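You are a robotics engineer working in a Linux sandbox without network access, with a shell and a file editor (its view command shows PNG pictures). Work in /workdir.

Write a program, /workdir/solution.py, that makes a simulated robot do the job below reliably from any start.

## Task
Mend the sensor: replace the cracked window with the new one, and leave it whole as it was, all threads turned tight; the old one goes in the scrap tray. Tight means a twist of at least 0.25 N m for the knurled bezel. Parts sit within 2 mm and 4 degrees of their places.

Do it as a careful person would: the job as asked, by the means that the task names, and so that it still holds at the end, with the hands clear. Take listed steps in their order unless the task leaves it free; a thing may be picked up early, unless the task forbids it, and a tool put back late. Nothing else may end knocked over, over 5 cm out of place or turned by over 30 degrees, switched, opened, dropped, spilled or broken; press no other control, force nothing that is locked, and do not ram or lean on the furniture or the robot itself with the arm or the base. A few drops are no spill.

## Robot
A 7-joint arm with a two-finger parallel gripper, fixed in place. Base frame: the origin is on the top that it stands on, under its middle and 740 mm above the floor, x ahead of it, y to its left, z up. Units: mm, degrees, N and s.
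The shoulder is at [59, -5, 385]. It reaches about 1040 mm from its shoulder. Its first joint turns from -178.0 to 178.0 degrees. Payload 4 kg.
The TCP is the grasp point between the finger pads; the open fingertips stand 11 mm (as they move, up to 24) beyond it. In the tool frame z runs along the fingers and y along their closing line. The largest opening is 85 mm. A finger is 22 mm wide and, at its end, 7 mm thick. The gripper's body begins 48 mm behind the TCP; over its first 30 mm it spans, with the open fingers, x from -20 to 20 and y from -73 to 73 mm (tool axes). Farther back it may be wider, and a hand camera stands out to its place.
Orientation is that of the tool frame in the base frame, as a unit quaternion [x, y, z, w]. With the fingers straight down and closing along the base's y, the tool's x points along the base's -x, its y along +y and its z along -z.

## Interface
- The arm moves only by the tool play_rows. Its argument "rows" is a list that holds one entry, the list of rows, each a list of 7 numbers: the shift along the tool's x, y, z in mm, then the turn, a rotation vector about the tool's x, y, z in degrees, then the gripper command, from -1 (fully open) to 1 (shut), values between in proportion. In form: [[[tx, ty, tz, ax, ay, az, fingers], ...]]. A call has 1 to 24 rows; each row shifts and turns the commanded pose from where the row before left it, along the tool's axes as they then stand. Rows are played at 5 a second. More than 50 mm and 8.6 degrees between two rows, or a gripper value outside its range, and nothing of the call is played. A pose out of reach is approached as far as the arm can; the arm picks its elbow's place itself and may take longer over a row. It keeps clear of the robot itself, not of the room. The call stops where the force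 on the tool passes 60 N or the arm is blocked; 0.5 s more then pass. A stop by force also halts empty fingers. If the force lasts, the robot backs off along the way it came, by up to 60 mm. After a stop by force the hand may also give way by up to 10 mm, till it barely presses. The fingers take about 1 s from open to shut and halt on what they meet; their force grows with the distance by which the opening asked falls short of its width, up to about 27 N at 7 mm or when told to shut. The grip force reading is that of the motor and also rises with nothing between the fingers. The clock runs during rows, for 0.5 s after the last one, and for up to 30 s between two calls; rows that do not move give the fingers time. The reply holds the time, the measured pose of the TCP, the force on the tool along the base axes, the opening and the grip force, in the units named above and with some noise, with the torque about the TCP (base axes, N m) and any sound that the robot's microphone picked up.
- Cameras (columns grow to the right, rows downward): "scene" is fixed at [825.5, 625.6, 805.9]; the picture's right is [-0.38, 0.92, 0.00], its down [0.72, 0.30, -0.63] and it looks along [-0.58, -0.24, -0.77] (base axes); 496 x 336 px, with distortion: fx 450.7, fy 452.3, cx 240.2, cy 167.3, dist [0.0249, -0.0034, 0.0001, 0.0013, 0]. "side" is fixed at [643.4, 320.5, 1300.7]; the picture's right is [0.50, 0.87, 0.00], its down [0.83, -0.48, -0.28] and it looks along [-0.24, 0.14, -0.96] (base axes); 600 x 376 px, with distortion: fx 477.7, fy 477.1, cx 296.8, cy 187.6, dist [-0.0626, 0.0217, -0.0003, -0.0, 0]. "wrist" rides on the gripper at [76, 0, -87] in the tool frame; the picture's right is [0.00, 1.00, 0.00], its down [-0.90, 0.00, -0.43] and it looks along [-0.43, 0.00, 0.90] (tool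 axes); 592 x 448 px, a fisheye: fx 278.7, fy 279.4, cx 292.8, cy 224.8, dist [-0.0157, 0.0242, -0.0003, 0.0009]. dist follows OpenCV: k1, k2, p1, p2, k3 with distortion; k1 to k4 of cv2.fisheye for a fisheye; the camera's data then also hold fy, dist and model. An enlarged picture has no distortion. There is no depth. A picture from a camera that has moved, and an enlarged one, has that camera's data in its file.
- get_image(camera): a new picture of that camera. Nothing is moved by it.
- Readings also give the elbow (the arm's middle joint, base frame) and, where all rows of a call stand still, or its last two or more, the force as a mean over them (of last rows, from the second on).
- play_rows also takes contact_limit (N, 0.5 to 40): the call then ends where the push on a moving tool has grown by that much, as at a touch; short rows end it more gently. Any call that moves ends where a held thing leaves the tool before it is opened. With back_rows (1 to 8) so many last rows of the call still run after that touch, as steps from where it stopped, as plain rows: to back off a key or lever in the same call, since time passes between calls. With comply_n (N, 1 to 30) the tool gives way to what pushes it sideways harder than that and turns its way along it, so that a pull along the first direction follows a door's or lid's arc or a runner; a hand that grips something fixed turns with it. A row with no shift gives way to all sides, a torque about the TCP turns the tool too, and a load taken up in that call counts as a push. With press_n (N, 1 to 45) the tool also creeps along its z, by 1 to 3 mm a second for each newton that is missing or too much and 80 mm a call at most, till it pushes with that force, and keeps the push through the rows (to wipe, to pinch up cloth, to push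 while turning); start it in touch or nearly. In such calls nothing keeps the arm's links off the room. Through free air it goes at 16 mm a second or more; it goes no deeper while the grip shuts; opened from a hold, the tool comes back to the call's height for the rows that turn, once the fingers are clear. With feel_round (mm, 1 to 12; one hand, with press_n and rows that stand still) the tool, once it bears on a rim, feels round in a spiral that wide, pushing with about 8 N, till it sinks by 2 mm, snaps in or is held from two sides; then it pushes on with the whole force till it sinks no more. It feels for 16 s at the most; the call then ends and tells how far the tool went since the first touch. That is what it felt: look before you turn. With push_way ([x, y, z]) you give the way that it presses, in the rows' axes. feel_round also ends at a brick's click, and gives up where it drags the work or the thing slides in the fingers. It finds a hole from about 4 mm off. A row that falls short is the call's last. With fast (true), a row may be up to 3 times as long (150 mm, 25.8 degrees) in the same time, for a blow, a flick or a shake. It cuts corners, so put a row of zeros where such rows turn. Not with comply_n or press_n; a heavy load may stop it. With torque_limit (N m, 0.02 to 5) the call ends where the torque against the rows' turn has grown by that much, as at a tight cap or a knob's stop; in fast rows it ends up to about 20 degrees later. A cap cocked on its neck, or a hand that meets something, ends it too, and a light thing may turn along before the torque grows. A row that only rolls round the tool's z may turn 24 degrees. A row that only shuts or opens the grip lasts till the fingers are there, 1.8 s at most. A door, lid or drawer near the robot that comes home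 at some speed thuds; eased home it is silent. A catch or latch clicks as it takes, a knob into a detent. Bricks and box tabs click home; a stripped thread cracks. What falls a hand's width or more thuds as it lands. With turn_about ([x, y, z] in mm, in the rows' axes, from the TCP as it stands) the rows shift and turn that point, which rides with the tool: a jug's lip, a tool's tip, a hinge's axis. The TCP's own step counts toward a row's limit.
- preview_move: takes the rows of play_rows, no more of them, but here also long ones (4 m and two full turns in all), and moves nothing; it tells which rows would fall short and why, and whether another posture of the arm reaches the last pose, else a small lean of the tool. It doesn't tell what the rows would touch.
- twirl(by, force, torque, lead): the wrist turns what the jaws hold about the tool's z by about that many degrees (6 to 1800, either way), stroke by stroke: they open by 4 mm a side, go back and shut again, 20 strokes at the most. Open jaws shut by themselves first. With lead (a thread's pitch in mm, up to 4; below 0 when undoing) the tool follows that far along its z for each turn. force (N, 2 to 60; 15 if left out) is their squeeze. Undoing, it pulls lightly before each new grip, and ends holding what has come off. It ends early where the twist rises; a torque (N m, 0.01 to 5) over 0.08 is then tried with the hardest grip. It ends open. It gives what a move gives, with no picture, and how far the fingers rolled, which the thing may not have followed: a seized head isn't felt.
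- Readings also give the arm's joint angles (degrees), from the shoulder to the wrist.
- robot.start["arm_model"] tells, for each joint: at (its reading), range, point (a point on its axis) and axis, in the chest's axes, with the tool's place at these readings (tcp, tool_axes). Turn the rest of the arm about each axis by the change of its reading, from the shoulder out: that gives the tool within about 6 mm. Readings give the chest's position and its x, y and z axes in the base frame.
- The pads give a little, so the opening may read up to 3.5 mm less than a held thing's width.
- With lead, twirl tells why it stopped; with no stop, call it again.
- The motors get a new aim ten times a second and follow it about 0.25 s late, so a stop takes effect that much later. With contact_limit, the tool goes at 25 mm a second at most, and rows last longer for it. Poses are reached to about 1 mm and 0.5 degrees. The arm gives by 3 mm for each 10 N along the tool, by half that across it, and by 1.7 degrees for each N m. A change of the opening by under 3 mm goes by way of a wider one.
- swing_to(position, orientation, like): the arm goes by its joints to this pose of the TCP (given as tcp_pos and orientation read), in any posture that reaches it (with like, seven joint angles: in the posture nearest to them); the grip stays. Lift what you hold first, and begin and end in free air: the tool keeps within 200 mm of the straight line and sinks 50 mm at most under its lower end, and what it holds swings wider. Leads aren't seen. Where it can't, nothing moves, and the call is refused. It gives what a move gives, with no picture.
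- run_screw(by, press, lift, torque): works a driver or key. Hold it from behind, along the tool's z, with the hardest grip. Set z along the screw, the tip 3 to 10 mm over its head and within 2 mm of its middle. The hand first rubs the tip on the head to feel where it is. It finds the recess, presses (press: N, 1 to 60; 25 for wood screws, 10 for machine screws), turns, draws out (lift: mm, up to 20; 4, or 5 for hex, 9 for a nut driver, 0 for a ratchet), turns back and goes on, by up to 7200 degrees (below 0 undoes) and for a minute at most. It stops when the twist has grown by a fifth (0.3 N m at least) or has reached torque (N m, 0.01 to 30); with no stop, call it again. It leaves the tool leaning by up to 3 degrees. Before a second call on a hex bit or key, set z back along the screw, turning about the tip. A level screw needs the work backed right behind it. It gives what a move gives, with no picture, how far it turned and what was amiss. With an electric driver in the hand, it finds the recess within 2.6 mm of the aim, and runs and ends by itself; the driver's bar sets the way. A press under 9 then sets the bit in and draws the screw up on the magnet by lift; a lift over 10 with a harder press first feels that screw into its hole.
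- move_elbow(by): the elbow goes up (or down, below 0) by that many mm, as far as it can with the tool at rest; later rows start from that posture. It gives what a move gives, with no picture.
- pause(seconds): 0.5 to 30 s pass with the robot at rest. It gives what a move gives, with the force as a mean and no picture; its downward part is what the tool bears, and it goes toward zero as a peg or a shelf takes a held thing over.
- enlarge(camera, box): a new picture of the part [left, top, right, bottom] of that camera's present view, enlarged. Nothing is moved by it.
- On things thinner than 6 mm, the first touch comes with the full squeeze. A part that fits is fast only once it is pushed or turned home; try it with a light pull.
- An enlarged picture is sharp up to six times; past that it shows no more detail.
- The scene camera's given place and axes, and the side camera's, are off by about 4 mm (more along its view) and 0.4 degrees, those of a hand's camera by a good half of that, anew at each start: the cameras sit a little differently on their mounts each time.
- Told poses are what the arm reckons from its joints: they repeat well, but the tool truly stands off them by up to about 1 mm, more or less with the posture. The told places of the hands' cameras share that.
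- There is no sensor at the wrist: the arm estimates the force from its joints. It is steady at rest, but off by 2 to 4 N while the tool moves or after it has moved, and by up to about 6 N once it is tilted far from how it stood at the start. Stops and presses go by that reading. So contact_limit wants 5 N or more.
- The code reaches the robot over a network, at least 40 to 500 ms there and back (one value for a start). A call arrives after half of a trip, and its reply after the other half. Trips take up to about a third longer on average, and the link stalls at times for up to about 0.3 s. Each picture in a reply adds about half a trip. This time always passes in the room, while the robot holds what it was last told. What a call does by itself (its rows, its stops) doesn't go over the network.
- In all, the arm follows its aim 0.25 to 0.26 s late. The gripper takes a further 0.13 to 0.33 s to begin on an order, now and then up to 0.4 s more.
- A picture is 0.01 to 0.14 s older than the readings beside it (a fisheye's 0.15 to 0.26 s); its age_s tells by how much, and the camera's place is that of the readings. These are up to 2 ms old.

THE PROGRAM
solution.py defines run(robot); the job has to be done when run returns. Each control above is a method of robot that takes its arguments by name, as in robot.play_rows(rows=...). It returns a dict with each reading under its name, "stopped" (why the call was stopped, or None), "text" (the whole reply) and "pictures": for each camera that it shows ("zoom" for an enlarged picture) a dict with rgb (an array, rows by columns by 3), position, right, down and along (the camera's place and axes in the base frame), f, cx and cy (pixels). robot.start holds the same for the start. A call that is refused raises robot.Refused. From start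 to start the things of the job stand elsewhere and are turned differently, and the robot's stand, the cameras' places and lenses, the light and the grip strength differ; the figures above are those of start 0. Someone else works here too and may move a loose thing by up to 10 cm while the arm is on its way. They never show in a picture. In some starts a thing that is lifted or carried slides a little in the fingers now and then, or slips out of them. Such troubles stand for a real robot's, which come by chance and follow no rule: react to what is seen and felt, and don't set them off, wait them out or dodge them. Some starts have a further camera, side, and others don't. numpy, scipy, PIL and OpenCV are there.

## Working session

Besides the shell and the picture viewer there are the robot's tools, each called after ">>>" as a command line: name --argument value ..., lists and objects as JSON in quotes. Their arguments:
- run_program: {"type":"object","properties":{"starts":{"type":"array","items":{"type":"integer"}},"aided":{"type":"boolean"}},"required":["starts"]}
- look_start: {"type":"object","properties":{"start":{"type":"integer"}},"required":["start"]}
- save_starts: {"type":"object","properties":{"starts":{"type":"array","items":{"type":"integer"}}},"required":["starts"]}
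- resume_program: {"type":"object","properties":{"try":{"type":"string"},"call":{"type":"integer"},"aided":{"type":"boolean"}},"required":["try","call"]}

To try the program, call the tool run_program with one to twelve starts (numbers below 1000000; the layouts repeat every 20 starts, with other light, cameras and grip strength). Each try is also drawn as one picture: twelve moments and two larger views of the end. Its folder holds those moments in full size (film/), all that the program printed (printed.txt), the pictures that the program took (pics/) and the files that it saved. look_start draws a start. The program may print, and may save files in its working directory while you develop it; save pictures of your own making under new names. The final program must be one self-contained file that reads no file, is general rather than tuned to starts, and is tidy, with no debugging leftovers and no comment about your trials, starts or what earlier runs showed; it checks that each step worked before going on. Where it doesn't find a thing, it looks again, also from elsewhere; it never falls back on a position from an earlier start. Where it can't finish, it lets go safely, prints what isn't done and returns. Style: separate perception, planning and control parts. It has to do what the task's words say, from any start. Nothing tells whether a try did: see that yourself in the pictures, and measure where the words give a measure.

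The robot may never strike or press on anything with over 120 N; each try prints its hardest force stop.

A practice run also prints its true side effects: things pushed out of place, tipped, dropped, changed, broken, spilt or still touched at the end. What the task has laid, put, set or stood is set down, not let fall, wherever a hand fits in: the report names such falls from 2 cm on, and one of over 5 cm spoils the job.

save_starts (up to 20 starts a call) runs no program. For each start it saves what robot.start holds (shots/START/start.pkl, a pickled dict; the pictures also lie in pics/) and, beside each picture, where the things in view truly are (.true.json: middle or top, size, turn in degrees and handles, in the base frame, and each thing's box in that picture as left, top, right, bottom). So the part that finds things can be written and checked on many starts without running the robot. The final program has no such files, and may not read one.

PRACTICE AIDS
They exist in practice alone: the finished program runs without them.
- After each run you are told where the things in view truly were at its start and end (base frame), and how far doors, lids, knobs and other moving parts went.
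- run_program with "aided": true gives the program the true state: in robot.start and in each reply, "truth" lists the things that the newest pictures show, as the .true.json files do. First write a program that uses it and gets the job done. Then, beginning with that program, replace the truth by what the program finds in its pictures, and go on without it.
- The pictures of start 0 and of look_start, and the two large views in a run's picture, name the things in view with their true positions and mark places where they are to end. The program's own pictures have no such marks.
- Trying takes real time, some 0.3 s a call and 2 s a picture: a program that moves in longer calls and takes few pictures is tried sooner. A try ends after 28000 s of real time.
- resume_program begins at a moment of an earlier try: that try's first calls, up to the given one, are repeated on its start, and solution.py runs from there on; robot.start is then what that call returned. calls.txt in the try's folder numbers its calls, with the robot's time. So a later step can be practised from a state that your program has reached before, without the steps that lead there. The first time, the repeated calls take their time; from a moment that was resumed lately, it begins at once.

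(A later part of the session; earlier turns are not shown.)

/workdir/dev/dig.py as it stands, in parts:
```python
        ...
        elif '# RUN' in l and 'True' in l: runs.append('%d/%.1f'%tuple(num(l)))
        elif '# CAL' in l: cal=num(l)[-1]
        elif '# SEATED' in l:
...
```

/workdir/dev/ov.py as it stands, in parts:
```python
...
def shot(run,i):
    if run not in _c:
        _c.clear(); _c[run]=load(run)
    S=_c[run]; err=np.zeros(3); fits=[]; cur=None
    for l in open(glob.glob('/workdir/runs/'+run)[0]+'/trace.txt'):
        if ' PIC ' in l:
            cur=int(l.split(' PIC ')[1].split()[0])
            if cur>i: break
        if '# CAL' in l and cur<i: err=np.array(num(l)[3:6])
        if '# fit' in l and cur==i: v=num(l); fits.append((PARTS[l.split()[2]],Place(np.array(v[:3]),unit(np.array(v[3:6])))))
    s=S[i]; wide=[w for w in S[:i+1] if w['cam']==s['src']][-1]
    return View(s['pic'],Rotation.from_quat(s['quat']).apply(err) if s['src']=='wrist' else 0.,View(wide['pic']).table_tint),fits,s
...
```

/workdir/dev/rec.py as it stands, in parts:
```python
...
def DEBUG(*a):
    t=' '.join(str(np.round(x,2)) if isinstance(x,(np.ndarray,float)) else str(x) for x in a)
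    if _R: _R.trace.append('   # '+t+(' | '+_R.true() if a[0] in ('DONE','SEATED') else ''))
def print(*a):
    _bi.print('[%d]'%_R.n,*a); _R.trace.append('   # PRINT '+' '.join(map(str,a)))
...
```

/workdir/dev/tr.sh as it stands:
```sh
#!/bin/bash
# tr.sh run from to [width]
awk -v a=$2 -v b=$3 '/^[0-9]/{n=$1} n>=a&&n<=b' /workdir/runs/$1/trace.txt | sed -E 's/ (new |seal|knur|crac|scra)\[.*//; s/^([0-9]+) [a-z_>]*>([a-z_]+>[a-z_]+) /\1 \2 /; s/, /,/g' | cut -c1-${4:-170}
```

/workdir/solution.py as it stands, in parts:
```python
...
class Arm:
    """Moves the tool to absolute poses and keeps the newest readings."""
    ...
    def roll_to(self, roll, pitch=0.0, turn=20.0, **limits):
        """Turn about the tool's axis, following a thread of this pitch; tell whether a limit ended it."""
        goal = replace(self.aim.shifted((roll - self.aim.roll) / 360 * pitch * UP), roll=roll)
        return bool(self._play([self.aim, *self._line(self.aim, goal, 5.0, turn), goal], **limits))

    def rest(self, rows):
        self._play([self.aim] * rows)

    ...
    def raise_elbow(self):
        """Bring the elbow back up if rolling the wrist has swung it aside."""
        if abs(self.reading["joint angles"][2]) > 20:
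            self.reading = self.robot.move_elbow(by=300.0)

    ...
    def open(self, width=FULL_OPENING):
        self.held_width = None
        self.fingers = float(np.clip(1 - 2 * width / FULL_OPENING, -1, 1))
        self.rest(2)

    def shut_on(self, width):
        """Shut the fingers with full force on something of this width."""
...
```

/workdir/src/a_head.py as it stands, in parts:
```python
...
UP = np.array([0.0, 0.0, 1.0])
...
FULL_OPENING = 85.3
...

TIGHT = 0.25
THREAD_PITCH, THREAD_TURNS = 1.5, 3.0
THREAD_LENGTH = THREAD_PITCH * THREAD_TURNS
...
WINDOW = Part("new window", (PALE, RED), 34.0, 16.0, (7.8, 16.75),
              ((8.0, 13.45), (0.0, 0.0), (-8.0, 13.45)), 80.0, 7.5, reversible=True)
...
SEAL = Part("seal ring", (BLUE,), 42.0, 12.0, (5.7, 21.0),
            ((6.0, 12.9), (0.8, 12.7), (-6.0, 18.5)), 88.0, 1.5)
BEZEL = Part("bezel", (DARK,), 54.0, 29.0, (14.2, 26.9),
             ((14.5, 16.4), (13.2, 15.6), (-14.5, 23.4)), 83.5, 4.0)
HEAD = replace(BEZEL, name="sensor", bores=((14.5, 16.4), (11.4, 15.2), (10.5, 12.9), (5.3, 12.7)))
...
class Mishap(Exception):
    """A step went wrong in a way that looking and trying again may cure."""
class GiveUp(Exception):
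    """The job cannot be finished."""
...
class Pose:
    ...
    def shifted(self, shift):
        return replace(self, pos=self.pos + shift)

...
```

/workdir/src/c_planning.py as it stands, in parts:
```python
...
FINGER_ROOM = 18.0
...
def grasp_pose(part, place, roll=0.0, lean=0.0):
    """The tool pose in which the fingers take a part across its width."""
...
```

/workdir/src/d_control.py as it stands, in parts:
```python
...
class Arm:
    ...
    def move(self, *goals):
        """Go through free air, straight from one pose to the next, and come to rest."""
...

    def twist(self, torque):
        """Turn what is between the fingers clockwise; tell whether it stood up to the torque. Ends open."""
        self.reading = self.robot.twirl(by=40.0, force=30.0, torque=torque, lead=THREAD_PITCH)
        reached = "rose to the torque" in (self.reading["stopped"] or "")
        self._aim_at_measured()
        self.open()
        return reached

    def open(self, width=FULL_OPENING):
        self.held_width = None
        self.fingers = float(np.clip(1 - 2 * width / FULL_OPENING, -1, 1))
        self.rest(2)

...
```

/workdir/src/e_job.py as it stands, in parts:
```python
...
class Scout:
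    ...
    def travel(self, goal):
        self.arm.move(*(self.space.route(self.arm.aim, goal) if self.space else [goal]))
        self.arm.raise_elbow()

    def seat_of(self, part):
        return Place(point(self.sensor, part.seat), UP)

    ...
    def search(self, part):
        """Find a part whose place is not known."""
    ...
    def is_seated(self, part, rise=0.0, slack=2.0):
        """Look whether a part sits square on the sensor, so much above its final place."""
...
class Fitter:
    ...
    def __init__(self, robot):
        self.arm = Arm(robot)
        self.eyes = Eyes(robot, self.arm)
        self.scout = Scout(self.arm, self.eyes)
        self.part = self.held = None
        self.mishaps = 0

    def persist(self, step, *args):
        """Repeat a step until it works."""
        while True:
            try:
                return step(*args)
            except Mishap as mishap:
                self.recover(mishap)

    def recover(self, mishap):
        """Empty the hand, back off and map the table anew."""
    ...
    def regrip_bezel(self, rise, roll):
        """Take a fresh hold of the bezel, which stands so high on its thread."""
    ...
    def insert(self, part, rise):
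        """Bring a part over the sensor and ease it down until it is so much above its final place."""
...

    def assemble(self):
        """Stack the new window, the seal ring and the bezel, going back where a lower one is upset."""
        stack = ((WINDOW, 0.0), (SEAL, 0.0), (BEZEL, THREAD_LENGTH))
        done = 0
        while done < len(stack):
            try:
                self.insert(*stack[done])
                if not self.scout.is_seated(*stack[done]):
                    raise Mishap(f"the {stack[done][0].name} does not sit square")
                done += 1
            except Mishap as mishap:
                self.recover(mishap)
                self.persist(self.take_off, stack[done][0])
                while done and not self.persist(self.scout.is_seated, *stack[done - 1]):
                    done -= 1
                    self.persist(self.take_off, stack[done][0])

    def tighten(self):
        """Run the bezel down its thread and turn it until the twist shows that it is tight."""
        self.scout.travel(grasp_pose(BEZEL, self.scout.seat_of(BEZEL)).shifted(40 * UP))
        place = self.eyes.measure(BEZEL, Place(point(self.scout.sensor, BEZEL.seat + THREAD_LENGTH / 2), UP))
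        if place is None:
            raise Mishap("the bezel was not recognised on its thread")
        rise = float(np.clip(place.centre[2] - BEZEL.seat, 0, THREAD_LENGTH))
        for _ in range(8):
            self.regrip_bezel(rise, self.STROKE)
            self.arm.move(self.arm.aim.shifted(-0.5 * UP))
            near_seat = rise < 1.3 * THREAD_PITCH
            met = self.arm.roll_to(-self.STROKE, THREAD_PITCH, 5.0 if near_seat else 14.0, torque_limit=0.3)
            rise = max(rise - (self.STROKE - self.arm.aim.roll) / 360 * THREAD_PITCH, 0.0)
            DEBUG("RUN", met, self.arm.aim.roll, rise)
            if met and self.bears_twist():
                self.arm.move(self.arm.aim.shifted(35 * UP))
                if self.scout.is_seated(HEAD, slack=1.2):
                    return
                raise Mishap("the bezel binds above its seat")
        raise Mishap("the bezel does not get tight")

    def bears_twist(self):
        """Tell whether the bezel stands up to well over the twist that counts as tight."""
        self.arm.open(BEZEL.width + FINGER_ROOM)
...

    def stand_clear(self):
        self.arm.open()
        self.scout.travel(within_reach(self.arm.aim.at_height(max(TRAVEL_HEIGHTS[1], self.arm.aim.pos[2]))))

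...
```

>>> run_program --starts '[4,42,45,46,47,48,49,50,51,52]' --aided true

```text
start 4: the program ran to its end; ended at 423 s after 225 calls; force stops 0; side effects: none; picture: runs/023_start4/film.png
truly, at the start (base frame, mm): new window middle [377.0, 324.0, 8.0], turned -91.0 degrees; seal ring middle [550.0, 190.0, 88.0], turned 0.0 degrees; knurled bezel middle [550.0, 190.0, 83.0], turned 0.0 degrees; cracked window middle [550.0, 190.0, 80.0], turned 0.0 degrees; scrap tray inside top [771.0, 234.0, 4.0], turned 39.0 degrees; service leaflet middle [568.0, 506.0, 133.0], turned -4.0 degrees; scrap tray middle [771.0, 234.0, 14.0], turned 39.0 degrees
truly, at the end (base frame, mm): new window middle [550.0, 190.0, 80.0], turned -81.0 degrees; seal ring middle [550.0, 190.0, 88.0], turned 30.0 degrees; knurled bezel middle [550.0, 190.0, 83.0], turned -96.0 degrees; cracked window middle [769.0, 234.0, 12.0], turned 29.0 degrees; scrap tray inside top [771.0, 234.0, 4.0], turned 39.0 degrees; scrap tray middle [771.0, 234.0, 14.0], turned 39.0 degrees; wipe carton middle [1020.0, 350.0, 30.0], turned -8.0 degrees; service leaflet middle [568.0, 506.0, 133.0], turned -4.0 degrees; bezel carton middle [920.0, 520.0, 30.0], turned 3.0 degrees
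[225] The window is replaced, the bezel is tight and the old window lies in the tray.

start 42: the program ran to its end; ended at 428 s after 225 calls; force stops 0; side effects: none; picture: runs/023_start42/film.png
truly, at the start (base frame, mm): new window middle [353.0, 199.0, 8.0], turned 13.0 degrees; seal ring middle [500.0, 140.0, 88.0], turned 0.0 degrees; knurled bezel middle [500.0, 140.0, 83.0], turned 0.0 degrees; cracked window middle [500.0, 140.0, 80.0], turned 0.0 degrees; scrap tray inside top [743.0, 155.0, 4.0], turned 4.0 degrees; service leaflet middle [499.0, 378.0, 133.0], turned 12.0 degrees
truly, at the end (base frame, mm): new window middle [500.0, 140.0, 80.0], turned 118.0 degrees; seal ring middle [500.0, 140.0, 88.0], turned 3.0 degrees; knurled bezel middle [500.0, 140.0, 83.0], turned -102.0 degrees; cracked window middle [750.0, 153.0, 12.0], turned -1.0 degrees; scrap tray inside top [743.0, 155.0, 4.0], turned 4.0 degrees; scrap tray middle [743.0, 155.0, 14.0], turned 4.0 degrees; wipe carton middle [970.0, 300.0, 30.0], turned -8.0 degrees; service leaflet middle [499.0, 378.0, 133.0], turned 12.0 degrees; bezel carton middle [870.0, 470.0, 30.0], turned 3.0 degrees
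[225] The window is replaced, the bezel is tight and the old window lies in the tray.

start 45: the program ran to its end; ended at 496 s after 248 calls; force stops 0; side effects: none; picture: runs/023_start45/film.png
truly, at the start (base frame, mm): new window middle [127.0, 829.0, 8.0], turned -119.0 degrees; seal ring middle [190.0, 550.0, 88.0], turned -90.0 degrees; knurled bezel middle [190.0, 550.0, 83.0], turned -90.0 degrees; cracked window middle [190.0, 550.0, 80.0], turned -90.0 degrees; scrap tray inside top [121.0, 303.0, 4.0], turned -89.0 degrees; service leaflet middle [497.0, 537.0, 133.0], turned -73.0 degrees; scrap tray middle [121.0, 303.0, 14.0], turned -89.0 degrees; bezel carton middle [520.0, 180.0, 30.0], turned -87.0 degrees; wipe carton middle [350.0, 80.0, 30.0], turned -98.0 degrees
truly, at the end (base frame, mm): new window middle [191.0, 550.0, 80.0], turned -128.0 degrees; seal ring middle [191.0, 550.0, 88.0], turned -105.0 degrees; knurled bezel middle [190.0, 550.0, 83.0], turned 164.0 degrees; cracked window middle [123.0, 302.0, 12.0], turned -74.0 degrees; scrap tray inside top [121.0, 303.0, 4.0], turned -89.0 degrees; scrap tray middle [121.0, 303.0, 14.0], turned -89.0 degrees; wipe carton middle [350.0, 80.0, 30.0], turned -98.0 degrees; bezel carton middle [520.0, 180.0, 30.0], turned -87.0 degrees; service leaflet middle [497.0, 537.0, 133.0], turned -73.0 degrees
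[248] The window is replaced, the bezel is tight and the old window lies in the tray.

start 46: the program ran to its end; ended at 400 s after 222 calls; force stops 0; side effects: none; picture: runs/023_start46/film.png
truly, at the start (base frame, mm): new window middle [322.0, 237.0, 8.0], turned 5.0 degrees; seal ring middle [500.0, 190.0, 88.0], turned 0.0 degrees; knurled bezel middle [500.0, 190.0, 83.0], turned 0.0 degrees; cracked window middle [500.0, 190.0, 80.0], turned 0.0 degrees; scrap tray inside top [760.0, 109.0, 4.0], turned -26.0 degrees; service leaflet middle [525.0, 523.0, 133.0], turned -5.0 degrees
truly, at the end (base frame, mm): new window middle [500.0, 190.0, 80.0], turned -13.0 degrees; seal ring middle [501.0, 190.0, 88.0], turned -77.0 degrees; knurled bezel middle [500.0, 190.0, 83.0], turned -93.0 degrees; cracked window middle [764.0, 108.0, 12.0], turned -14.0 degrees; scrap tray inside top [760.0, 109.0, 4.0], turned -26.0 degrees; scrap tray middle [760.0, 109.0, 14.0], turned -26.0 degrees; wipe carton middle [970.0, 350.0, 30.0], turned -8.0 degrees
[222] The window is replaced, the bezel is tight and the old window lies in the tray.

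start 47: the program ran to its end; ended at 467 s after 235 calls; force stops 0; side effects: none; picture: runs/023_start47/film.png
truly, at the start (base frame, mm): new window middle [260.0, 246.0, 8.0], turned -12.0 degrees; seal ring middle [450.0, 190.0, 88.0], turned 0.0 degrees; knurled bezel middle [450.0, 190.0, 83.0], turned 0.0 degrees; cracked window middle [450.0, 190.0, 80.0], turned 0.0 degrees; scrap tray inside top [712.0, 175.0, 4.0], turned 19.0 degrees; scrap tray middle [712.0, 175.0, 14.0], turned 19.0 degrees; service leaflet middle [408.0, 439.0, 133.0], turned -12.0 degrees
truly, at the end (base frame, mm): new window middle [451.0, 190.0, 80.0], turned -23.0 degrees; seal ring middle [450.0, 190.0, 88.0], turned -15.0 degrees; knurled bezel middle [450.0, 190.0, 83.0], turned -104.0 degrees; cracked window middle [711.0, 175.0, 12.0], turned -41.0 degrees; scrap tray inside top [712.0, 175.0, 4.0], turned 19.0 degrees; scrap tray middle [712.0, 175.0, 14.0], turned 19.0 degrees; wipe carton middle [920.0, 350.0, 30.0], turned -8.0 degrees; bezel carton middle [820.0, 520.0, 30.0], turned 3.0 degrees; service leaflet middle [408.0, 439.0, 133.0], turned -12.0 degrees
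[235] The window is replaced, the bezel is tight and the old window lies in the tray.

start 48: the program ran to its end; ended at 513 s after 268 calls; force stops 0; side effects: none; picture: runs/023_start48/film.png
truly, at the start (base frame, mm): new window middle [194.0, 304.0, 8.0], turned -25.0 degrees; seal ring middle [450.0, 190.0, 88.0], turned 0.0 degrees; knurled bezel middle [450.0, 190.0, 83.0], turned 0.0 degrees; cracked window middle [450.0, 190.0, 80.0], turned 0.0 degrees; scrap tray inside top [713.0, 128.0, 4.0], turned 4.0 degrees; scrap tray middle [713.0, 128.0, 14.0], turned 4.0 degrees
truly, at the end (base frame, mm): new window middle [451.0, 190.0, 80.0], turned -66.0 degrees; seal ring middle [451.0, 190.0, 88.0], turned 43.0 degrees; knurled bezel middle [450.0, 190.0, 83.0], turned -112.0 degrees; cracked window middle [715.0, 129.0, 12.0], turned 0.0 degrees; scrap tray inside top [713.0, 128.0, 4.0], turned 4.0 degrees; scrap tray middle [713.0, 128.0, 14.0], turned 4.0 degrees; wipe carton middle [920.0, 350.0, 30.0], turned -8.0 degrees; bezel carton middle [820.0, 520.0, 30.0], turned 3.0 degrees
[268] The window is replaced, the bezel is tight and the old window lies in the tray.

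start 49: the program ran to its end; ended at 581 s after 245 calls; force stops 0; side effects: none; picture: runs/023_start49/film.png
truly, at the start (base frame, mm): new window middle [454.0, 196.0, 8.0], turned 72.0 degrees; seal ring middle [550.0, 90.0, 88.0], turned 0.0 degrees; knurled bezel middle [550.0, 90.0, 83.0], turned 0.0 degrees; cracked window middle [550.0, 90.0, 80.0], turned 0.0 degrees; scrap tray inside top [751.0, 87.0, 4.0], turned -24.0 degrees; scrap tray middle [751.0, 87.0, 14.0], turned -24.0 degrees
truly, at the end (base frame, mm): new window middle [550.0, 90.0, 80.0], turned 158.0 degrees; seal ring middle [551.0, 90.0, 88.0], turned -1.0 degrees; knurled bezel middle [550.0, 90.0, 83.0], turned -105.0 degrees; cracked window middle [755.0, 84.0, 12.0], turned 12.0 degrees; scrap tray inside top [751.0, 87.0, 4.0], turned -24.0 degrees; scrap tray middle [751.0, 87.0, 14.0], turned -24.0 degrees; wipe carton middle [1020.0, 250.0, 30.0], turned -8.0 degrees; service leaflet middle [524.0, 358.0, 133.0], turned 8.0 degrees; bezel carton middle [920.0, 420.0, 30.0], turned 3.0 degrees
[245] The window is replaced, the bezel is tight and the old window lies in the tray.

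start 50: the program ran to its end; ended at 414 s after 219 calls; force stops 0; side effects: none; picture: runs/023_start50/film.png
truly, at the start (base frame, mm): new window middle [538.0, 171.0, 8.0], turned -169.0 degrees; seal ring middle [550.0, 90.0, 88.0], turned 0.0 degrees; knurled bezel middle [550.0, 90.0, 83.0], turned 0.0 degrees; cracked window middle [550.0, 90.0, 80.0], turned 0.0 degrees; scrap tray inside top [833.0, 52.0, 4.0], turned 5.0 degrees; seal carton middle [170.0, 410.0, 30.0], turned -4.0 degrees; service leaflet middle [550.0, 417.0, 133.0], turned -14.0 degrees; window carton middle [80.0, 240.0, 30.0], turned 7.0 degrees
truly, at the end (base frame, mm): new window middle [550.0, 90.0, 80.0], turned 122.0 degrees; seal ring middle [550.0, 90.0, 88.0], turned -1.0 degrees; knurled bezel middle [550.0, 90.0, 83.0], turned -102.0 degrees; cracked window middle [829.0, 51.0, 12.0], turned -7.0 degrees; scrap tray inside top [833.0, 52.0, 4.0], turned 5.0 degrees; scrap tray middle [833.0, 52.0, 14.0], turned 5.0 degrees; wipe carton middle [1020.0, 250.0, 30.0], turned -8.0 degrees; bezel carton middle [920.0, 420.0, 30.0], turned 3.0 degrees
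[219] The window is replaced, the bezel is tight and the old window lies in the tray.

start 51: the program ran to its end; ended at 499 s after 282 calls; force stops 0; side effects: none; picture: runs/023_start51/film.png
truly, at the start (base frame, mm): new window middle [400.0, 181.0, 8.0], turned -38.0 degrees; seal ring middle [550.0, 140.0, 88.0], turned 0.0 degrees; knurled bezel middle [550.0, 140.0, 83.0], turned 0.0 degrees; cracked window middle [550.0, 140.0, 80.0], turned 0.0 degrees; scrap tray inside top [788.0, 65.0, 4.0], turned -19.0 degrees; service leaflet middle [605.0, 383.0, 133.0], turned 16.0 degrees
truly, at the end (base frame, mm): new window middle [550.0, 140.0, 80.0], turned -23.0 degrees; seal ring middle [550.0, 140.0, 88.0], turned -4.0 degrees; knurled bezel middle [550.0, 140.0, 83.0], turned -108.0 degrees; cracked window middle [788.0, 64.0, 12.0], turned -9.0 degrees; scrap tray inside top [788.0, 65.0, 4.0], turned -19.0 degrees; scrap tray middle [788.0, 65.0, 14.0], turned -19.0 degrees; wipe carton middle [1020.0, 300.0, 30.0], turned -8.0 degrees; service leaflet middle [605.0, 383.0, 133.0], turned 16.0 degrees
[166] !! assemble>insert>travel>move ['stopped in row 9: the held thing left the tool; the commanded pose is now the measured one']
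[166] Trying again, as a part slipped out of the fingers.
[282] The window is replaced, the bezel is tight and the old window lies in the tray.

start 52: the program ran to its end; ended at 565 s after 248 calls; force stops 0; side effects: none; picture: runs/023_start52/film.png
truly, at the start (base frame, mm): new window middle [578.0, 265.0, 8.0], turned 90.0 degrees; seal ring middle [550.0, 190.0, 88.0], turned 0.0 degrees; knurled bezel middle [550.0, 190.0, 83.0], turned 0.0 degrees; cracked window middle [550.0, 190.0, 80.0], turned 0.0 degrees; scrap tray inside top [719.0, 180.0, 4.0], turned -6.0 degrees; service leaflet middle [625.0, 432.0, 133.0], turned -2.0 degrees; seal carton middle [170.0, 510.0, 30.0], turned -4.0 degrees; window carton middle [80.0, 340.0, 30.0], turned 7.0 degrees
truly, at the end (base frame, mm): new window middle [550.0, 190.0, 80.0], turned -155.0 degrees; seal ring middle [550.0, 190.0, 88.0], turned 13.0 degrees; knurled bezel middle [550.0, 190.0, 83.0], turned -111.0 degrees; cracked window middle [747.0, 201.0, 12.0], turned 7.0 degrees; scrap tray inside top [719.0, 180.0, 4.0], turned -6.0 degrees; scrap tray middle [719.0, 180.0, 14.0], turned -6.0 degrees; service leaflet middle [625.0, 432.0, 133.0], turned -2.0 degrees; wipe carton middle [1020.0, 350.0, 30.0], turned -8.0 degrees; bezel carton middle [920.0, 520.0, 30.0], turned 3.0 degrees
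[248] The window is replaced, the bezel is tight and the old window lies in the tray.
```

```bash
cd /workdir; python3 dev/dig.py 023; grep -h '# INSERT' runs/023_start*/trace.txt | sed -E 's/  +/ /g' | awk '{v=$NF; if (v>1.0||v<-1.0) print}' | head -20; grep -E 'see_tray' runs/023_start52/trace.txt | cut -c1-80; grep -E '^16[4-9] |^17[0-9] ' runs/023_start51/trace.txt | grep -o '^[0-9]* \|knur[^/]*/[-0-9/]*\|seal[^/]*/[-0-9/]*' | paste -sd' ' | cut -c1-500
```

```text
4 grip 34 F6 j2 77 cal 0.6 dn b+4.5 s-0.3 c+0.1 in n-0.5 s-0.4 b-0.1 run -100/0.0 tw 40x 1T | 149:seat seal [1.61, 0.94, 0.49, 0.11]
42 grip 40 F5 j2 79 cal 0.3 dn b-0.3 s-0.6 c-0.2 in n-0.3 s-0.2 b-0.7 run -102/0.0 tw 0T |
45 grip 29 F5 j2 80 cal 0.2 dn b-0.4 s-0.5 c-0.1 n-1.4 in n+0.0 s-0.2 b-0.0 run -98/0.0 tw 40x 0T | 100/p24:cracked 0.76 0.58
46 grip 41 F6 j2 77 cal 0.1 dn b+0.1 s-0.3 c-0.6 in n+0.3 s-0.7 b+0.0 run -89/0.0 tw 1T |
47 grip 27 F4 j2 73 cal 0.3 dn b-0.2 s-0.6 c-0.6 in n+0.7 s-0.1 b+0.7 run -115/0.0 127/0.0 tw 40x 40x 1T |
48 grip 32 F5 j2 73 cal 0.3 dn b-0.5 s-0.4 c-0.8 in n+0.2 s-0.3 b-0.3 run -114/0.0 141/0.0 141/0.0 tw 40x 40x 40x 40x 20T | 10/p6:new 0.55 0.36 10/p6:new 0.56 0.36
49 grip 32 F6 j2 78 cal 0.1 dn b-0.3 s-2.4 c+0.0 in n-0.3 s-0.4 b-0.0 run -116/0.0 142/0.0 tw 40x 40x 16T | 111/p27:new 0.51 0.53 111/p27:new 0.58 0.33
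50 grip 42 F5 j2 79 cal 0.2 dn b-0.2 s+0.9 c-0.2 in n+0.4 s-0.4 b+0.2 run -100/0.0 tw 1T | 3/p4:sensor 0.09 0.06 4/p5:sensor 0.12 0.50 100/p27:cracked 0.74 0.47 106/p28:cracked 0.59 0.92 152:seat seal [2.1, 0.75, 0.53, 0.06]
51 grip 42 F6 j2 77 cal 0.2 dn b-0.7 s-0.5 c-0.3 in n-0.5 s-0.5 b+4.5 b+3.8 b-0.6 run -100/0.0 tw 1T | 92/p22:cracked 0.45 0.94 95/p23:cracked 0.30 1.00
52 grip 28 F4 j2 75 cal 0.2 dn b-0.6 s-2.0 c-0.2 in n-0.1 s-0.4 b+0.1 run -121/0.0 141/0.0 tw 40x 40x 1T |
 # INSERT bezel [-1.57 0.87 10.19] [-0.02 -0. -1. ] [-0.42 0.06] 4.51
 # INSERT bezel [-1.29 0.96 15.17] [-0.02 0. -1. ] [-0.22 0.25] 3.83
97 scrap>see_tray>wide PIC 23 wrist
106 scrap>see_tray>wide PIC 26 wrist
246 scrap>see_tray>wide PIC 40 wrist
164  seal[551, 140, 88]/1/0 knur[380, 92, 15]/-86/0 165  seal[551, 140, 88]/1/0 knur[380, 92, 25]/-86/0 166  seal[551, 140, 88]/1/0 knur[387, 49, 15]/-87/0 167  seal[551, 140, 88]/1/0 knur[387, 49, 15]/-87/0 168  seal[551, 140, 88]/1/0 knur[387, 49, 15]/-87/0 169  seal[551, 140, 88]/1/0 knur[387, 49, 15]/-87/0 170  seal[551, 140, 88]/1/0 knur[387, 49, 15]/-87/0 171  seal[551, 140, 88]/1/0 knur[387, 49, 15]/-87/0 172  173  174  seal[551, 140, 88]/1/0 knur[387, 49, 15]/-87/0 175  176  seal[551, 14
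```

```bash
cd /workdir && grep -h 'twist t' runs/023_start4[78]/trace.txt | sed -E "s/^([0-9]+) .* (t[0-9.]+) .*\['/\1 \2 /; s/\] new.*//" | cut -c1-90; grep -B1 '# RUN' runs/023_start47/trace.txt | cut -c1-40 | paste -sd' '; grep 'tighten>roll_to' runs/023_start47/trace.txt | grep -o '^[0-9]* \|knur[^/]*/[-0-9]*' | paste -sd' '
cat > dev/x_twist.py <<'E'
def run(robot):
    arm=Arm(robot)
    Y=lambda:robot.truth['knurled bezel']['yaw']
    def T(n):
        v=[robot.pause(seconds=0.5)["torque"][2] for _ in range(n)]
        return '%.2f~%.2f'%(np.mean(v),np.std(v))
    arm.open(72); arm.roll_to(60); arm.raise_elbow(); print('open',Y(),T(8))
    for w in (52,50,48.5,0):
        arm.open(72); arm.roll_to(60); arm.open(w); arm.rest(3); o=[]
        for k in range(12):
            arm.roll_to(arm.aim.roll-2.5); o+=[T(5)]
        print('grip',arm.reading['gripper_force'],Y(),' '.join(o))
    for turn in (2,6,16):
        o=[]
        for lim in (0.3,0.5,0.7,0.9,1.2):
            arm.open(72); arm.roll_to(60); arm.shut_on(54); met=arm.roll_to(60-max(44,5*turn),0,turn,torque_limit=lim); o+=['%.1f:%s%d'%(lim,'T' if met else 'x',60-arm.aim.roll)]
        print('speed',turn*5,Y(),*o,T(10))
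    arm.open(72); arm.roll_to(0); arm.shut_on(54); arm.roll_to(60,0,3); print('undo slow',Y())
    arm.open(72); arm.roll_to(0); arm.shut_on(54); arm.roll_to(60,0,14); print('undo fast',Y())
E
cat src/[a-e]_*.py dev/x_twist.py dev/rec.py > solution.py
```

```text
210 t411.9 fingers rolled: 40.0', 'strokes: 2'
212 t419.7 fingers rolled: 40.0', 'strokes: 1'
225 t451.7 fingers rolled: 1.0', 'strokes: 2', 'stopped: the twist at the wrist rose to th
230 t427.8 fingers rolled: 40.0', 'strokes: 2'
232 t435.6 fingers rolled: 40.0', 'strokes: 1'
244 t460.1 fingers rolled: 40.0', 'strokes: 1'
246 t467.5 fingers rolled: 40.0', 'strokes: 1'
257 t497.6 fingers rolled: 20.0', 'strokes: 2', 'stopped: the twist at the wrist rose to t
179 tighten>roll_to t324.6 [448.5, 189.3    # RUN False -142.0 3.09 -- 186 tighten>roll_to t340.7 [448.7, 189.6    # RUN False -142.0 1.91 -- 197 tighten>roll_to t367.7 [448.7, 189.6    # RUN False -142.0 0.72 -- 206 tighten>roll_to t392.2 [448.8, 190.7    # RUN True -115.24 0.0 -- 221 tighten>roll_to t434.3 [447.9, 190.3    # RUN True 127.52 0.0
179  knur[450, 190, 87]/-11 186  knur[450, 190, 85]/65 195  knur[450, 190, 85]/-49 196  knur[450, 190, 84]/-168 197  knur[450, 190, 84]/142 204  knur[450, 190, 84]/28 205  knur[450, 190, 83]/-91 206  knur[450, 190, 83]/-101 221  knur[450, 190, 83]/-103
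```

>>> resume_program --try "023_start47" --call 207 --aided true

```text
start 47: the program ran to its end; ended at 943 s after 413 calls; force stops 0; side effects: window bezel is still touched; picture: runs/024_start47/film.png
truly, at the start (base frame, mm): new window middle [260.0, 246.0, 8.0], turned -12.0 degrees; seal ring middle [450.0, 190.0, 88.0], turned 0.0 degrees; knurled bezel middle [450.0, 190.0, 83.0], turned 0.0 degrees; cracked window middle [450.0, 190.0, 80.0], turned 0.0 degrees; scrap tray inside top [712.0, 175.0, 4.0], turned 19.0 degrees; scrap tray middle [712.0, 175.0, 14.0], turned 19.0 degrees; service leaflet middle [408.0, 439.0, 133.0], turned -12.0 degrees
truly, at the end (base frame, mm): new window middle [451.0, 190.0, 80.0], turned -23.0 degrees; seal ring middle [450.0, 190.0, 88.0], turned -16.0 degrees; knurled bezel middle [450.0, 190.0, 83.0], turned -109.0 degrees; cracked window middle [711.0, 175.0, 12.0], turned -41.0 degrees; scrap tray inside top [712.0, 175.0, 4.0], turned 19.0 degrees; service leaflet middle [408.0, 439.0, 133.0], turned -12.0 degrees; scrap tray middle [712.0, 175.0, 14.0], turned 19.0 degrees
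[11] open -101.0 -0.02~0.03
[87] grip 4.1 -101.0 0.02~0.02 -0.02~0.03 -0.06~0.06 0.01~0.05 0.02~0.03 -0.07~0.04 -0.04~0.03 -0.04~0.01 0.03~0.02 -0.12~0.02 0.01~0.04 -0.12~0.03
[163] grip 9.7 -101.0 0.11~0.09 -0.03~0.06 0.02~0.10 -0.09~0.06 -0.08~0.06 -0.12~0.11 -0.18~0.04 0.14~0.06 0.08~0.08 0.07~0.08 0.04~0.08 0.04~0.10
[239] grip 14.1 -102.0 0.02~0.07 0.03~0.06 -0.07~0.08 -0.13~0.06 -0.17~0.10 -0.19~0.07 -0.21~0.11 0.15~0.04 0.05~0.13 0.15~0.09 -0.13~0.02 -0.07~0.06
[315] grip 26.6 -104.0 0.12~0.10 0.09~0.12 0.10~0.21 -0.09~0.10 -0.19~0.15 -0.20~0.11 -0.28~0.15 -0.05~0.09 0.17~0.18 0.29~0.14 0.28~0.18 0.19~0.07
[345] speed 10 -105.0 0.3:T0 0.5:T0 0.7:x44 0.9:x44 1.2:x44 -0.21~0.20
[375] speed 30 -105.0 0.3:T1 0.5:T25 0.7:x44 0.9:x44 1.2:x44 -0.05~0.19
[405] speed 80 -109.0 0.3:T1 0.5:x80 0.7:x80 0.9:x80 1.2:x80 0.02~0.21
[409] undo slow -109.0
[413] undo fast -109.0
```

```bash
cd /workdir && grep -v '!!' runs/024_start47/printed.txt
```

```text
[11] open -101.0 -0.02~0.03
[87] grip 4.1 -101.0 0.02~0.02 -0.02~0.03 -0.06~0.06 0.01~0.05 0.02~0.03 -0.07~0.04 -0.04~0.03 -0.04~0.01 0.03~0.02 -0.12~0.02 0.01~0.04 -0.12~0.03
[163] grip 9.7 -101.0 0.11~0.09 -0.03~0.06 0.02~0.10 -0.09~0.06 -0.08~0.06 -0.12~0.11 -0.18~0.04 0.14~0.06 0.08~0.08 0.07~0.08 0.04~0.08 0.04~0.10
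[239] grip 14.1 -102.0 0.02~0.07 0.03~0.06 -0.07~0.08 -0.13~0.06 -0.17~0.10 -0.19~0.07 -0.21~0.11 0.15~0.04 0.05~0.13 0.15~0.09 -0.13~0.02 -0.07~0.06
[315] grip 26.6 -104.0 0.12~0.10 0.09~0.12 0.10~0.21 -0.09~0.10 -0.19~0.15 -0.20~0.11 -0.28~0.15 -0.05~0.09 0.17~0.18 0.29~0.14 0.28~0.18 0.19~0.07
[345] speed 10 -105.0 0.3:T0 0.5:T0 0.7:x44 0.9:x44 1.2:x44 -0.21~0.20
[375] speed 30 -105.0 0.3:T1 0.5:T25 0.7:x44 0.9:x44 1.2:x44 -0.05~0.19
[405] speed 80 -109.0 0.3:T1 0.5:x80 0.7:x80 0.9:x80 1.2:x80 0.02~0.21
[409] undo slow -109.0
[413] undo fast -109.0
```

```bash
cd /workdir && cat > dev/x_twist.py <<'E'
def run(robot):
    arm=Arm(robot)
    Y=lambda:robot.truth['knurled bezel']['yaw']
    def scan():
        v=[]
        for k in range(10):
            arm.roll_to(arm.aim.roll-2.3); v.append([arm.reading['torque'][2]]+[robot.pause(seconds=0.5)["torque"][2] for _ in range(3)])
        v=np.array(v); return 'means %.2f..%.2f peaks %.2f..%.2f sd %.2f yaw %d'%(v.mean(1).min(),v.mean(1).max(),v.min(),v.max(),v.std(1).mean(),Y())
    arm.open(72); arm.roll_to(70); arm.raise_elbow(); print('open',Y(),arm.reading['torque'][2])
    arm.shut_on(54); print(arm.reading['gripper_force'],Y(),scan())
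    for turn in (8,16,23):
        o=[]
        for k in range(5):
            arm.open(72); arm.roll_to(70); arm.shut_on(54); arm.roll_to(-68,0,turn); o+=[Y()]
        print('speed',turn*5,o,scan())
    arm.open(72); arm.roll_to(-70); arm.shut_on(54); arm.roll_to(70,0,23); print('undo fast',Y()); arm.open()
E
cat src/[a-e]_*.py dev/x_twist.py dev/rec.py > solution.py; for r in 023_start46 022_start23 023_start4; do grep -A1 '# RUN True' runs/$r/trace.txt | cut -c1-40 | paste -sd' '; grep 'SEATED bezel' runs/$r/trace.txt | grep -o 'knur[^/]*/[-0-9]*'; done
```

```text
   # RUN True -89.41 0.0 207 tighten>bears_twist>open>rest t368.3
knur[500, 190, 88]/-83
   # RUN True -88.27 0.0 214 _run_module_as_main>_run_code>tighte
knur[190, 550, 88]/-174
   # RUN True -100.66 0.0 211 tighten>bears_twist>open>rest t384.5
knur[550, 190, 88]/-81
```

>>> resume_program --try "022_start23" --call 214 --aided true

```text
start 23: the program ran to its end; ended at 829 s after 229 calls; force stops 0; side effects: none; picture: runs/025_start23/film.png
truly, at the start (base frame, mm): new window middle [172.0, 760.0, 8.0], turned 39.0 degrees; seal ring middle [190.0, 550.0, 88.0], turned -90.0 degrees; knurled bezel middle [190.0, 550.0, 83.0], turned -90.0 degrees; cracked window middle [190.0, 550.0, 80.0], turned -90.0 degrees; scrap tray inside top [92.0, 347.0, 4.0], turned -125.0 degrees; scrap tray middle [92.0, 347.0, 14.0], turned -125.0 degrees; service leaflet middle [406.0, 617.0, 133.0], turned -96.0 degrees
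truly, at the end (base frame, mm): new window middle [191.0, 550.0, 80.0], turned 33.0 degrees; seal ring middle [191.0, 550.0, 88.0], turned -91.0 degrees; knurled bezel middle [190.0, 550.0, 83.0], turned 154.0 degrees; cracked window middle [96.0, 349.0, 12.0], turned -112.0 degrees; scrap tray inside top [92.0, 347.0, 4.0], turned -125.0 degrees; service leaflet middle [406.0, 617.0, 133.0], turned -96.0 degrees; scrap tray middle [92.0, 347.0, 14.0], turned -125.0 degrees
[3] open -178.0 0.02
[44] 42.6 -178.0 means 0.03..0.65 peaks -0.19..0.99 sd 0.23 yaw 164
[104] speed 40 [161.0, 160.0, 159.0, 159.0, 158.0] means -0.02..0.53 peaks -0.23..0.84 sd 0.21 yaw 157
[164] speed 80 [157.0, 156.0, 155.0, 155.0, 155.0] means -0.07..0.52 peaks -0.35..0.89 sd 0.19 yaw 154
[224] speed 115 [154.0, 154.0, 154.0, 154.0, 154.0] means -0.17..0.40 peaks -0.42..0.72 sd 0.22 yaw 153
[228] undo fast 154.0
```

>>> resume_program --try "023_start46" --call 207 --aided true

```text
start 46: the program ran to its end; ended at 705 s after 229 calls; force stops 0; side effects: none; picture: runs/026_start46/film.png
truly, at the start (base frame, mm): new window middle [322.0, 237.0, 8.0], turned 5.0 degrees; seal ring middle [500.0, 190.0, 88.0], turned 0.0 degrees; knurled bezel middle [500.0, 190.0, 83.0], turned 0.0 degrees; cracked window middle [500.0, 190.0, 80.0], turned 0.0 degrees; scrap tray inside top [760.0, 109.0, 4.0], turned -26.0 degrees; service leaflet middle [525.0, 523.0, 133.0], turned -5.0 degrees
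truly, at the end (base frame, mm): new window middle [500.0, 190.0, 80.0], turned -14.0 degrees; seal ring middle [501.0, 190.0, 88.0], turned -78.0 degrees; knurled bezel middle [500.0, 190.0, 83.0], turned -113.0 degrees; cracked window middle [764.0, 108.0, 12.0], turned -14.0 degrees; scrap tray inside top [760.0, 109.0, 4.0], turned -26.0 degrees; scrap tray middle [760.0, 109.0, 14.0], turned -26.0 degrees; service leaflet middle [525.0, 523.0, 133.0], turned -5.0 degrees
[3] open -86.0 0.01
[44] 39.8 -86.0 means -0.08..0.08 peaks -0.32..0.34 sd 0.18 yaw -98
[104] speed 40 [-106.0, -106.0, -107.0, -107.0, -107.0] means -0.22..0.65 peaks -0.52..1.00 sd 0.21 yaw -108
[164] speed 80 [-109.0, -109.0, -109.0, -110.0, -111.0] means -0.04..0.47 peaks -0.35..0.83 sd 0.18 yaw -112
[224] speed 115 [-112.0, -112.0, -112.0, -112.0, -113.0] means -0.18..0.45 peaks -0.62..0.93 sd 0.20 yaw -113
[228] undo fast -113.0
```

>>> resume_program --try "023_start47" --call 207 --aided true

```text
start 47: the program ran to its end; ended at 742 s after 229 calls; force stops 0; side effects: none; picture: runs/027_start47/film.png
truly, at the start (base frame, mm): new window middle [260.0, 246.0, 8.0], turned -12.0 degrees; seal ring middle [450.0, 190.0, 88.0], turned 0.0 degrees; knurled bezel middle [450.0, 190.0, 83.0], turned 0.0 degrees; cracked window middle [450.0, 190.0, 80.0], turned 0.0 degrees; scrap tray inside top [712.0, 175.0, 4.0], turned 19.0 degrees; scrap tray middle [712.0, 175.0, 14.0], turned 19.0 degrees; service leaflet middle [408.0, 439.0, 133.0], turned -12.0 degrees
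truly, at the end (base frame, mm): new window middle [451.0, 190.0, 80.0], turned -23.0 degrees; seal ring middle [450.0, 190.0, 88.0], turned -16.0 degrees; knurled bezel middle [450.0, 190.0, 83.0], turned -112.0 degrees; cracked window middle [711.0, 175.0, 12.0], turned -41.0 degrees; scrap tray inside top [712.0, 175.0, 4.0], turned 19.0 degrees; service leaflet middle [408.0, 439.0, 133.0], turned -12.0 degrees; scrap tray middle [712.0, 175.0, 14.0], turned 19.0 degrees
[3] open -101.0 -0.08
[44] 26.6 -101.0 means -0.13..0.46 peaks -0.25..0.57 sd 0.16 yaw -103
[104] speed 40 [-103.0, -104.0, -105.0, -105.0, -105.0] means -0.09..0.31 peaks -0.42..0.53 sd 0.16 yaw -106
[164] speed 80 [-107.0, -109.0, -109.0, -110.0, -110.0] means -0.20..0.28 peaks -0.38..0.51 sd 0.14 yaw -110
[224] speed 115 [-110.0, -111.0, -112.0, -112.0, -112.0] means -0.09..0.29 peaks -0.43..0.51 sd 0.16 yaw -112
[228] undo fast -112.0
```

```bash
cd /workdir && python3 - <<'E'
p='src/d_control.py'; s=open(p).read()
old=s[s.index("    def twist(self, torque):"):s.index("    def open(self, width=FULL_OPENING):")]
new='''    def twists(self, count):
        """So many readings, at rest, of the torque about the upright."""
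        return np.array([self.robot.pause(seconds=0.5)["torque"][2] for _ in range(count)])

'''
s=s.replace(old,new)
open(p,'w').write(s)

p='src/e_job.py'; s=open(p).read()
old=s[s.index("    def assemble(self):"):s.index("    def stand_clear(self):")]
new='''    def assemble(self):
        """Stack the new window, the seal ring and the bezel, going back where a lower one is upset."""
        stack = [WINDOW, SEAL, BEZEL]
        done = 0
        while done < len(stack):
            try:
                self.put_on(stack[done])
                done += 1
            except Mishap as mishap:
                self.recover(mishap)
                self.persist(self.take_off, stack[done])
                while done and not self.persist(self.scout.is_seated, stack[done - 1]):
                    done -= 1
                    self.persist(self.take_off, stack[done])

    def put_on(self, part):
        """Bring a part into its final place and look whether it sits there."""
        rise = THREAD_LENGTH if part is BEZEL else 0.0
        self.insert(part, rise)
        if not self.scout.is_seated(part, rise):
            raise Mishap(f"the {part.name} does not sit square")
        if part is BEZEL:
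            self.run_down()
            if not self.scout.is_seated(HEAD, slack=1.2):
                raise Mishap("the bezel binds above its seat")

    def run_down(self):
        """Turn the bezel down its thread until the twist begins to rise."""
        rise = THREAD_LENGTH
        for _ in range(7):
            self.regrip_bezel(rise, self.STROKE)
            self.arm.move(self.arm.aim.shifted(-0.5 * UP))
            met = self.arm.roll_to(-self.STROKE, THREAD_PITCH, turn=14.0, torque_limit=1.2 * TIGHT)
            rise = max(rise - (self.STROKE - self.arm.aim.roll) / 360 * THREAD_PITCH, 0.0)
            DEBUG("RUN", met, self.arm.aim.roll, rise)
            if met and rise < 0.3:
                break
        self.withdraw(BEZEL)

    def tighten(self):
        """Turn the seated bezel on briskly until the pads slip on it, then measure the twist it bears."""
        self.scout.travel(grasp_pose(BEZEL, self.scout.seat_of(BEZEL)).shifted(35 * UP))
        for _ in range(3):
            for _ in range(3):
                self.regrip_bezel(0.0, self.STROKE / 2)
                self.arm.roll_to(-self.STROKE / 2, turn=16.0, torque_limit=6 * TIGHT)
            twist = self.twist_borne()
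            DEBUG("TWIST", twist)
            if twist > TIGHT + TWIST_NOISE:
                self.withdraw(BEZEL)
                print(f"The bezel bears a twist of {twist:.2f} N m.")
                return
        raise GiveUp(f"the bezel was only shown to bear {twist:.2f} N m")

    def twist_borne(self):
        """Strain the gripped bezel over one ridge of its knurl, let go, and give the twist that it took."""
        readings = []
        for _ in range(8):
            self.arm.roll_to(self.arm.aim.roll - 3.0)
            readings.extend(self.arm.twists(3))
        self.arm.open(BEZEL.width + FINGER_ROOM)
        return np.percentile(np.abs(readings - self.arm.twists(5).mean()), 90)

'''
s=s.replace(old,new)
s=s.replace('''        self.held = None
        self.arm.open(self.part.width + FINGER_ROOM)
        self.arm.move(self.arm.aim.shifted(35 * UP))
''','''        self.held = None
        self.withdraw(self.part)

    def withdraw(self, part):
        self.arm.open(part.width + FINGER_ROOM)
        self.arm.move(self.arm.aim.shifted(35 * UP))
''')
open(p,'w').write(s)
p='src/a_head.py'; s=open(p).read()
s=s.replace("TIGHT = 0.25\n","TIGHT, TWIST_NOISE = 0.25, 0.04\n")
open(p,'w').write(s)
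p='dev/dig.py'; s=open(p).read()
s=s.replace("        elif '# CAL'","        elif '# TWIST' in l: tw.append(l.split()[-1])\n        elif '# CAL'")
s=s.replace("            if ' PIC ' in l:","            if ' tighten>roll_to' in l: tw.append(re.search(r'knur[^/]*/(-?\\d+)',l)[1] if 'knur' in l else '?')\n            if ' PIC ' in l:")
open(p,'w').write(s)
E
./build.sh dev; dev/tr.sh 023_start51 92 99 110 | grep -v 'travel\|rest';  dev/tr.sh 023_start49 111 125 110 | grep -v 'travel\|rest\|roll_to';  dev/tr.sh 023_start4 67 71 110;  grep -E '^(9[6-9]|10[0-7]|244) ' runs/023_start52/trace.txt | grep -o '^[0-9]* \|crac[^/]*' | paste -sd' '; cd dev; python3 ov.py 4 390 023_51:22 023_51:23 023_51:24 023_49:27w 023_48:6w 023_50:28 023_50:35 023_50:5w
```

```text
1453 solution.py
92 sight>close PIC 22 wrist
   # fit cracked window [554.7  139.26  86.46] [ 0.01  0.33 -0.94] 0.45 0.94
   # fit cracked window [564.49 143.52 105.29] [-0.45  0.01 -0.89] 0.66 1.0
95 sight>close PIC 23 wrist
   # fit cracked window [521.06 136.78  25.45] [-0.99 -0.12 -0.11] 0.3 1.0
   # fit cracked window [548.72 138.2   75.69] [-0.03 -0.02 -1.  ] 0.75 0.94
97 sight>close PIC 24 wrist
   # fit cracked window [549.1  138.36  76.86] [-0.03 -0.01 -1.  ] 0.76 0.94
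111 sight>close PIC 27 wrist
   # fit new window [503.91 241.26  14.39] [ 0.95 -0.32  0.  ] 0.51 0.53
   # fit new window [438.19 217.7   37.29] [ 0.1  -0.75 -0.66] 0.58 0.33
115 survey>wide PIC 28 wrist
116 sight>close PIC 29 wrist
   # fit new window [403.79 173.29   6.63] [0.01 0.02 1.  ] 0.84 0.78
118 survey>wide PIC 30 wrist
120 survey>wide PIC 31 wrist
121 survey>wide PIC 32 scene
122 survey>wide PIC 33 side
67 set_down>feel t142.0 [388.4,132.7,28.0] F[-0.8,0.6,1.8] T-0.07 w53.3/32.1 j[23,50,2,124,-20,5,20] ["stopped
   # DOWN bezel [0.44 0.67 8.56] [-0.02 -0.   -1.  ] True 4.47
68 open>rest t143.6 [388.4,132.7,28.0] F[-0.6,1.3,1.5] T-0.09 w72.5/0.1 j[23,50,2,124,-20,5,20] 
69 release>move t144.8 [388.0,132.6,62.4] F[-0.3,1.4,2.1] T-0.09 w72.5/0.0 j[25,45,5,125,-20,10,19] 
70 travel>move t145.9 [389.2,133.0,78.3] F[-0.7,1.3,1.0] T-0.08 w72.5/0.1 j[26,42,6,124,-19,13,19] 
71 sight>close PIC 18 wrist
   # fit bezel [389.08 132.48  14.27] [-0.03 -0.01  1.  ] 0.74 1.0
   # DONE take off the bezel |
96  crac[725, 180, 117] 97  98  crac[725, 180, 54] 99  100  crac[726, 180, 19] 101  crac[726, 180, 12] 102  crac[726, 179, 12] 103  crac[726, 179, 12] 104  crac[726, 179, 12] 105  106  107  crac[726, 179, 12] 244  crac[747, 201, 12]
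```

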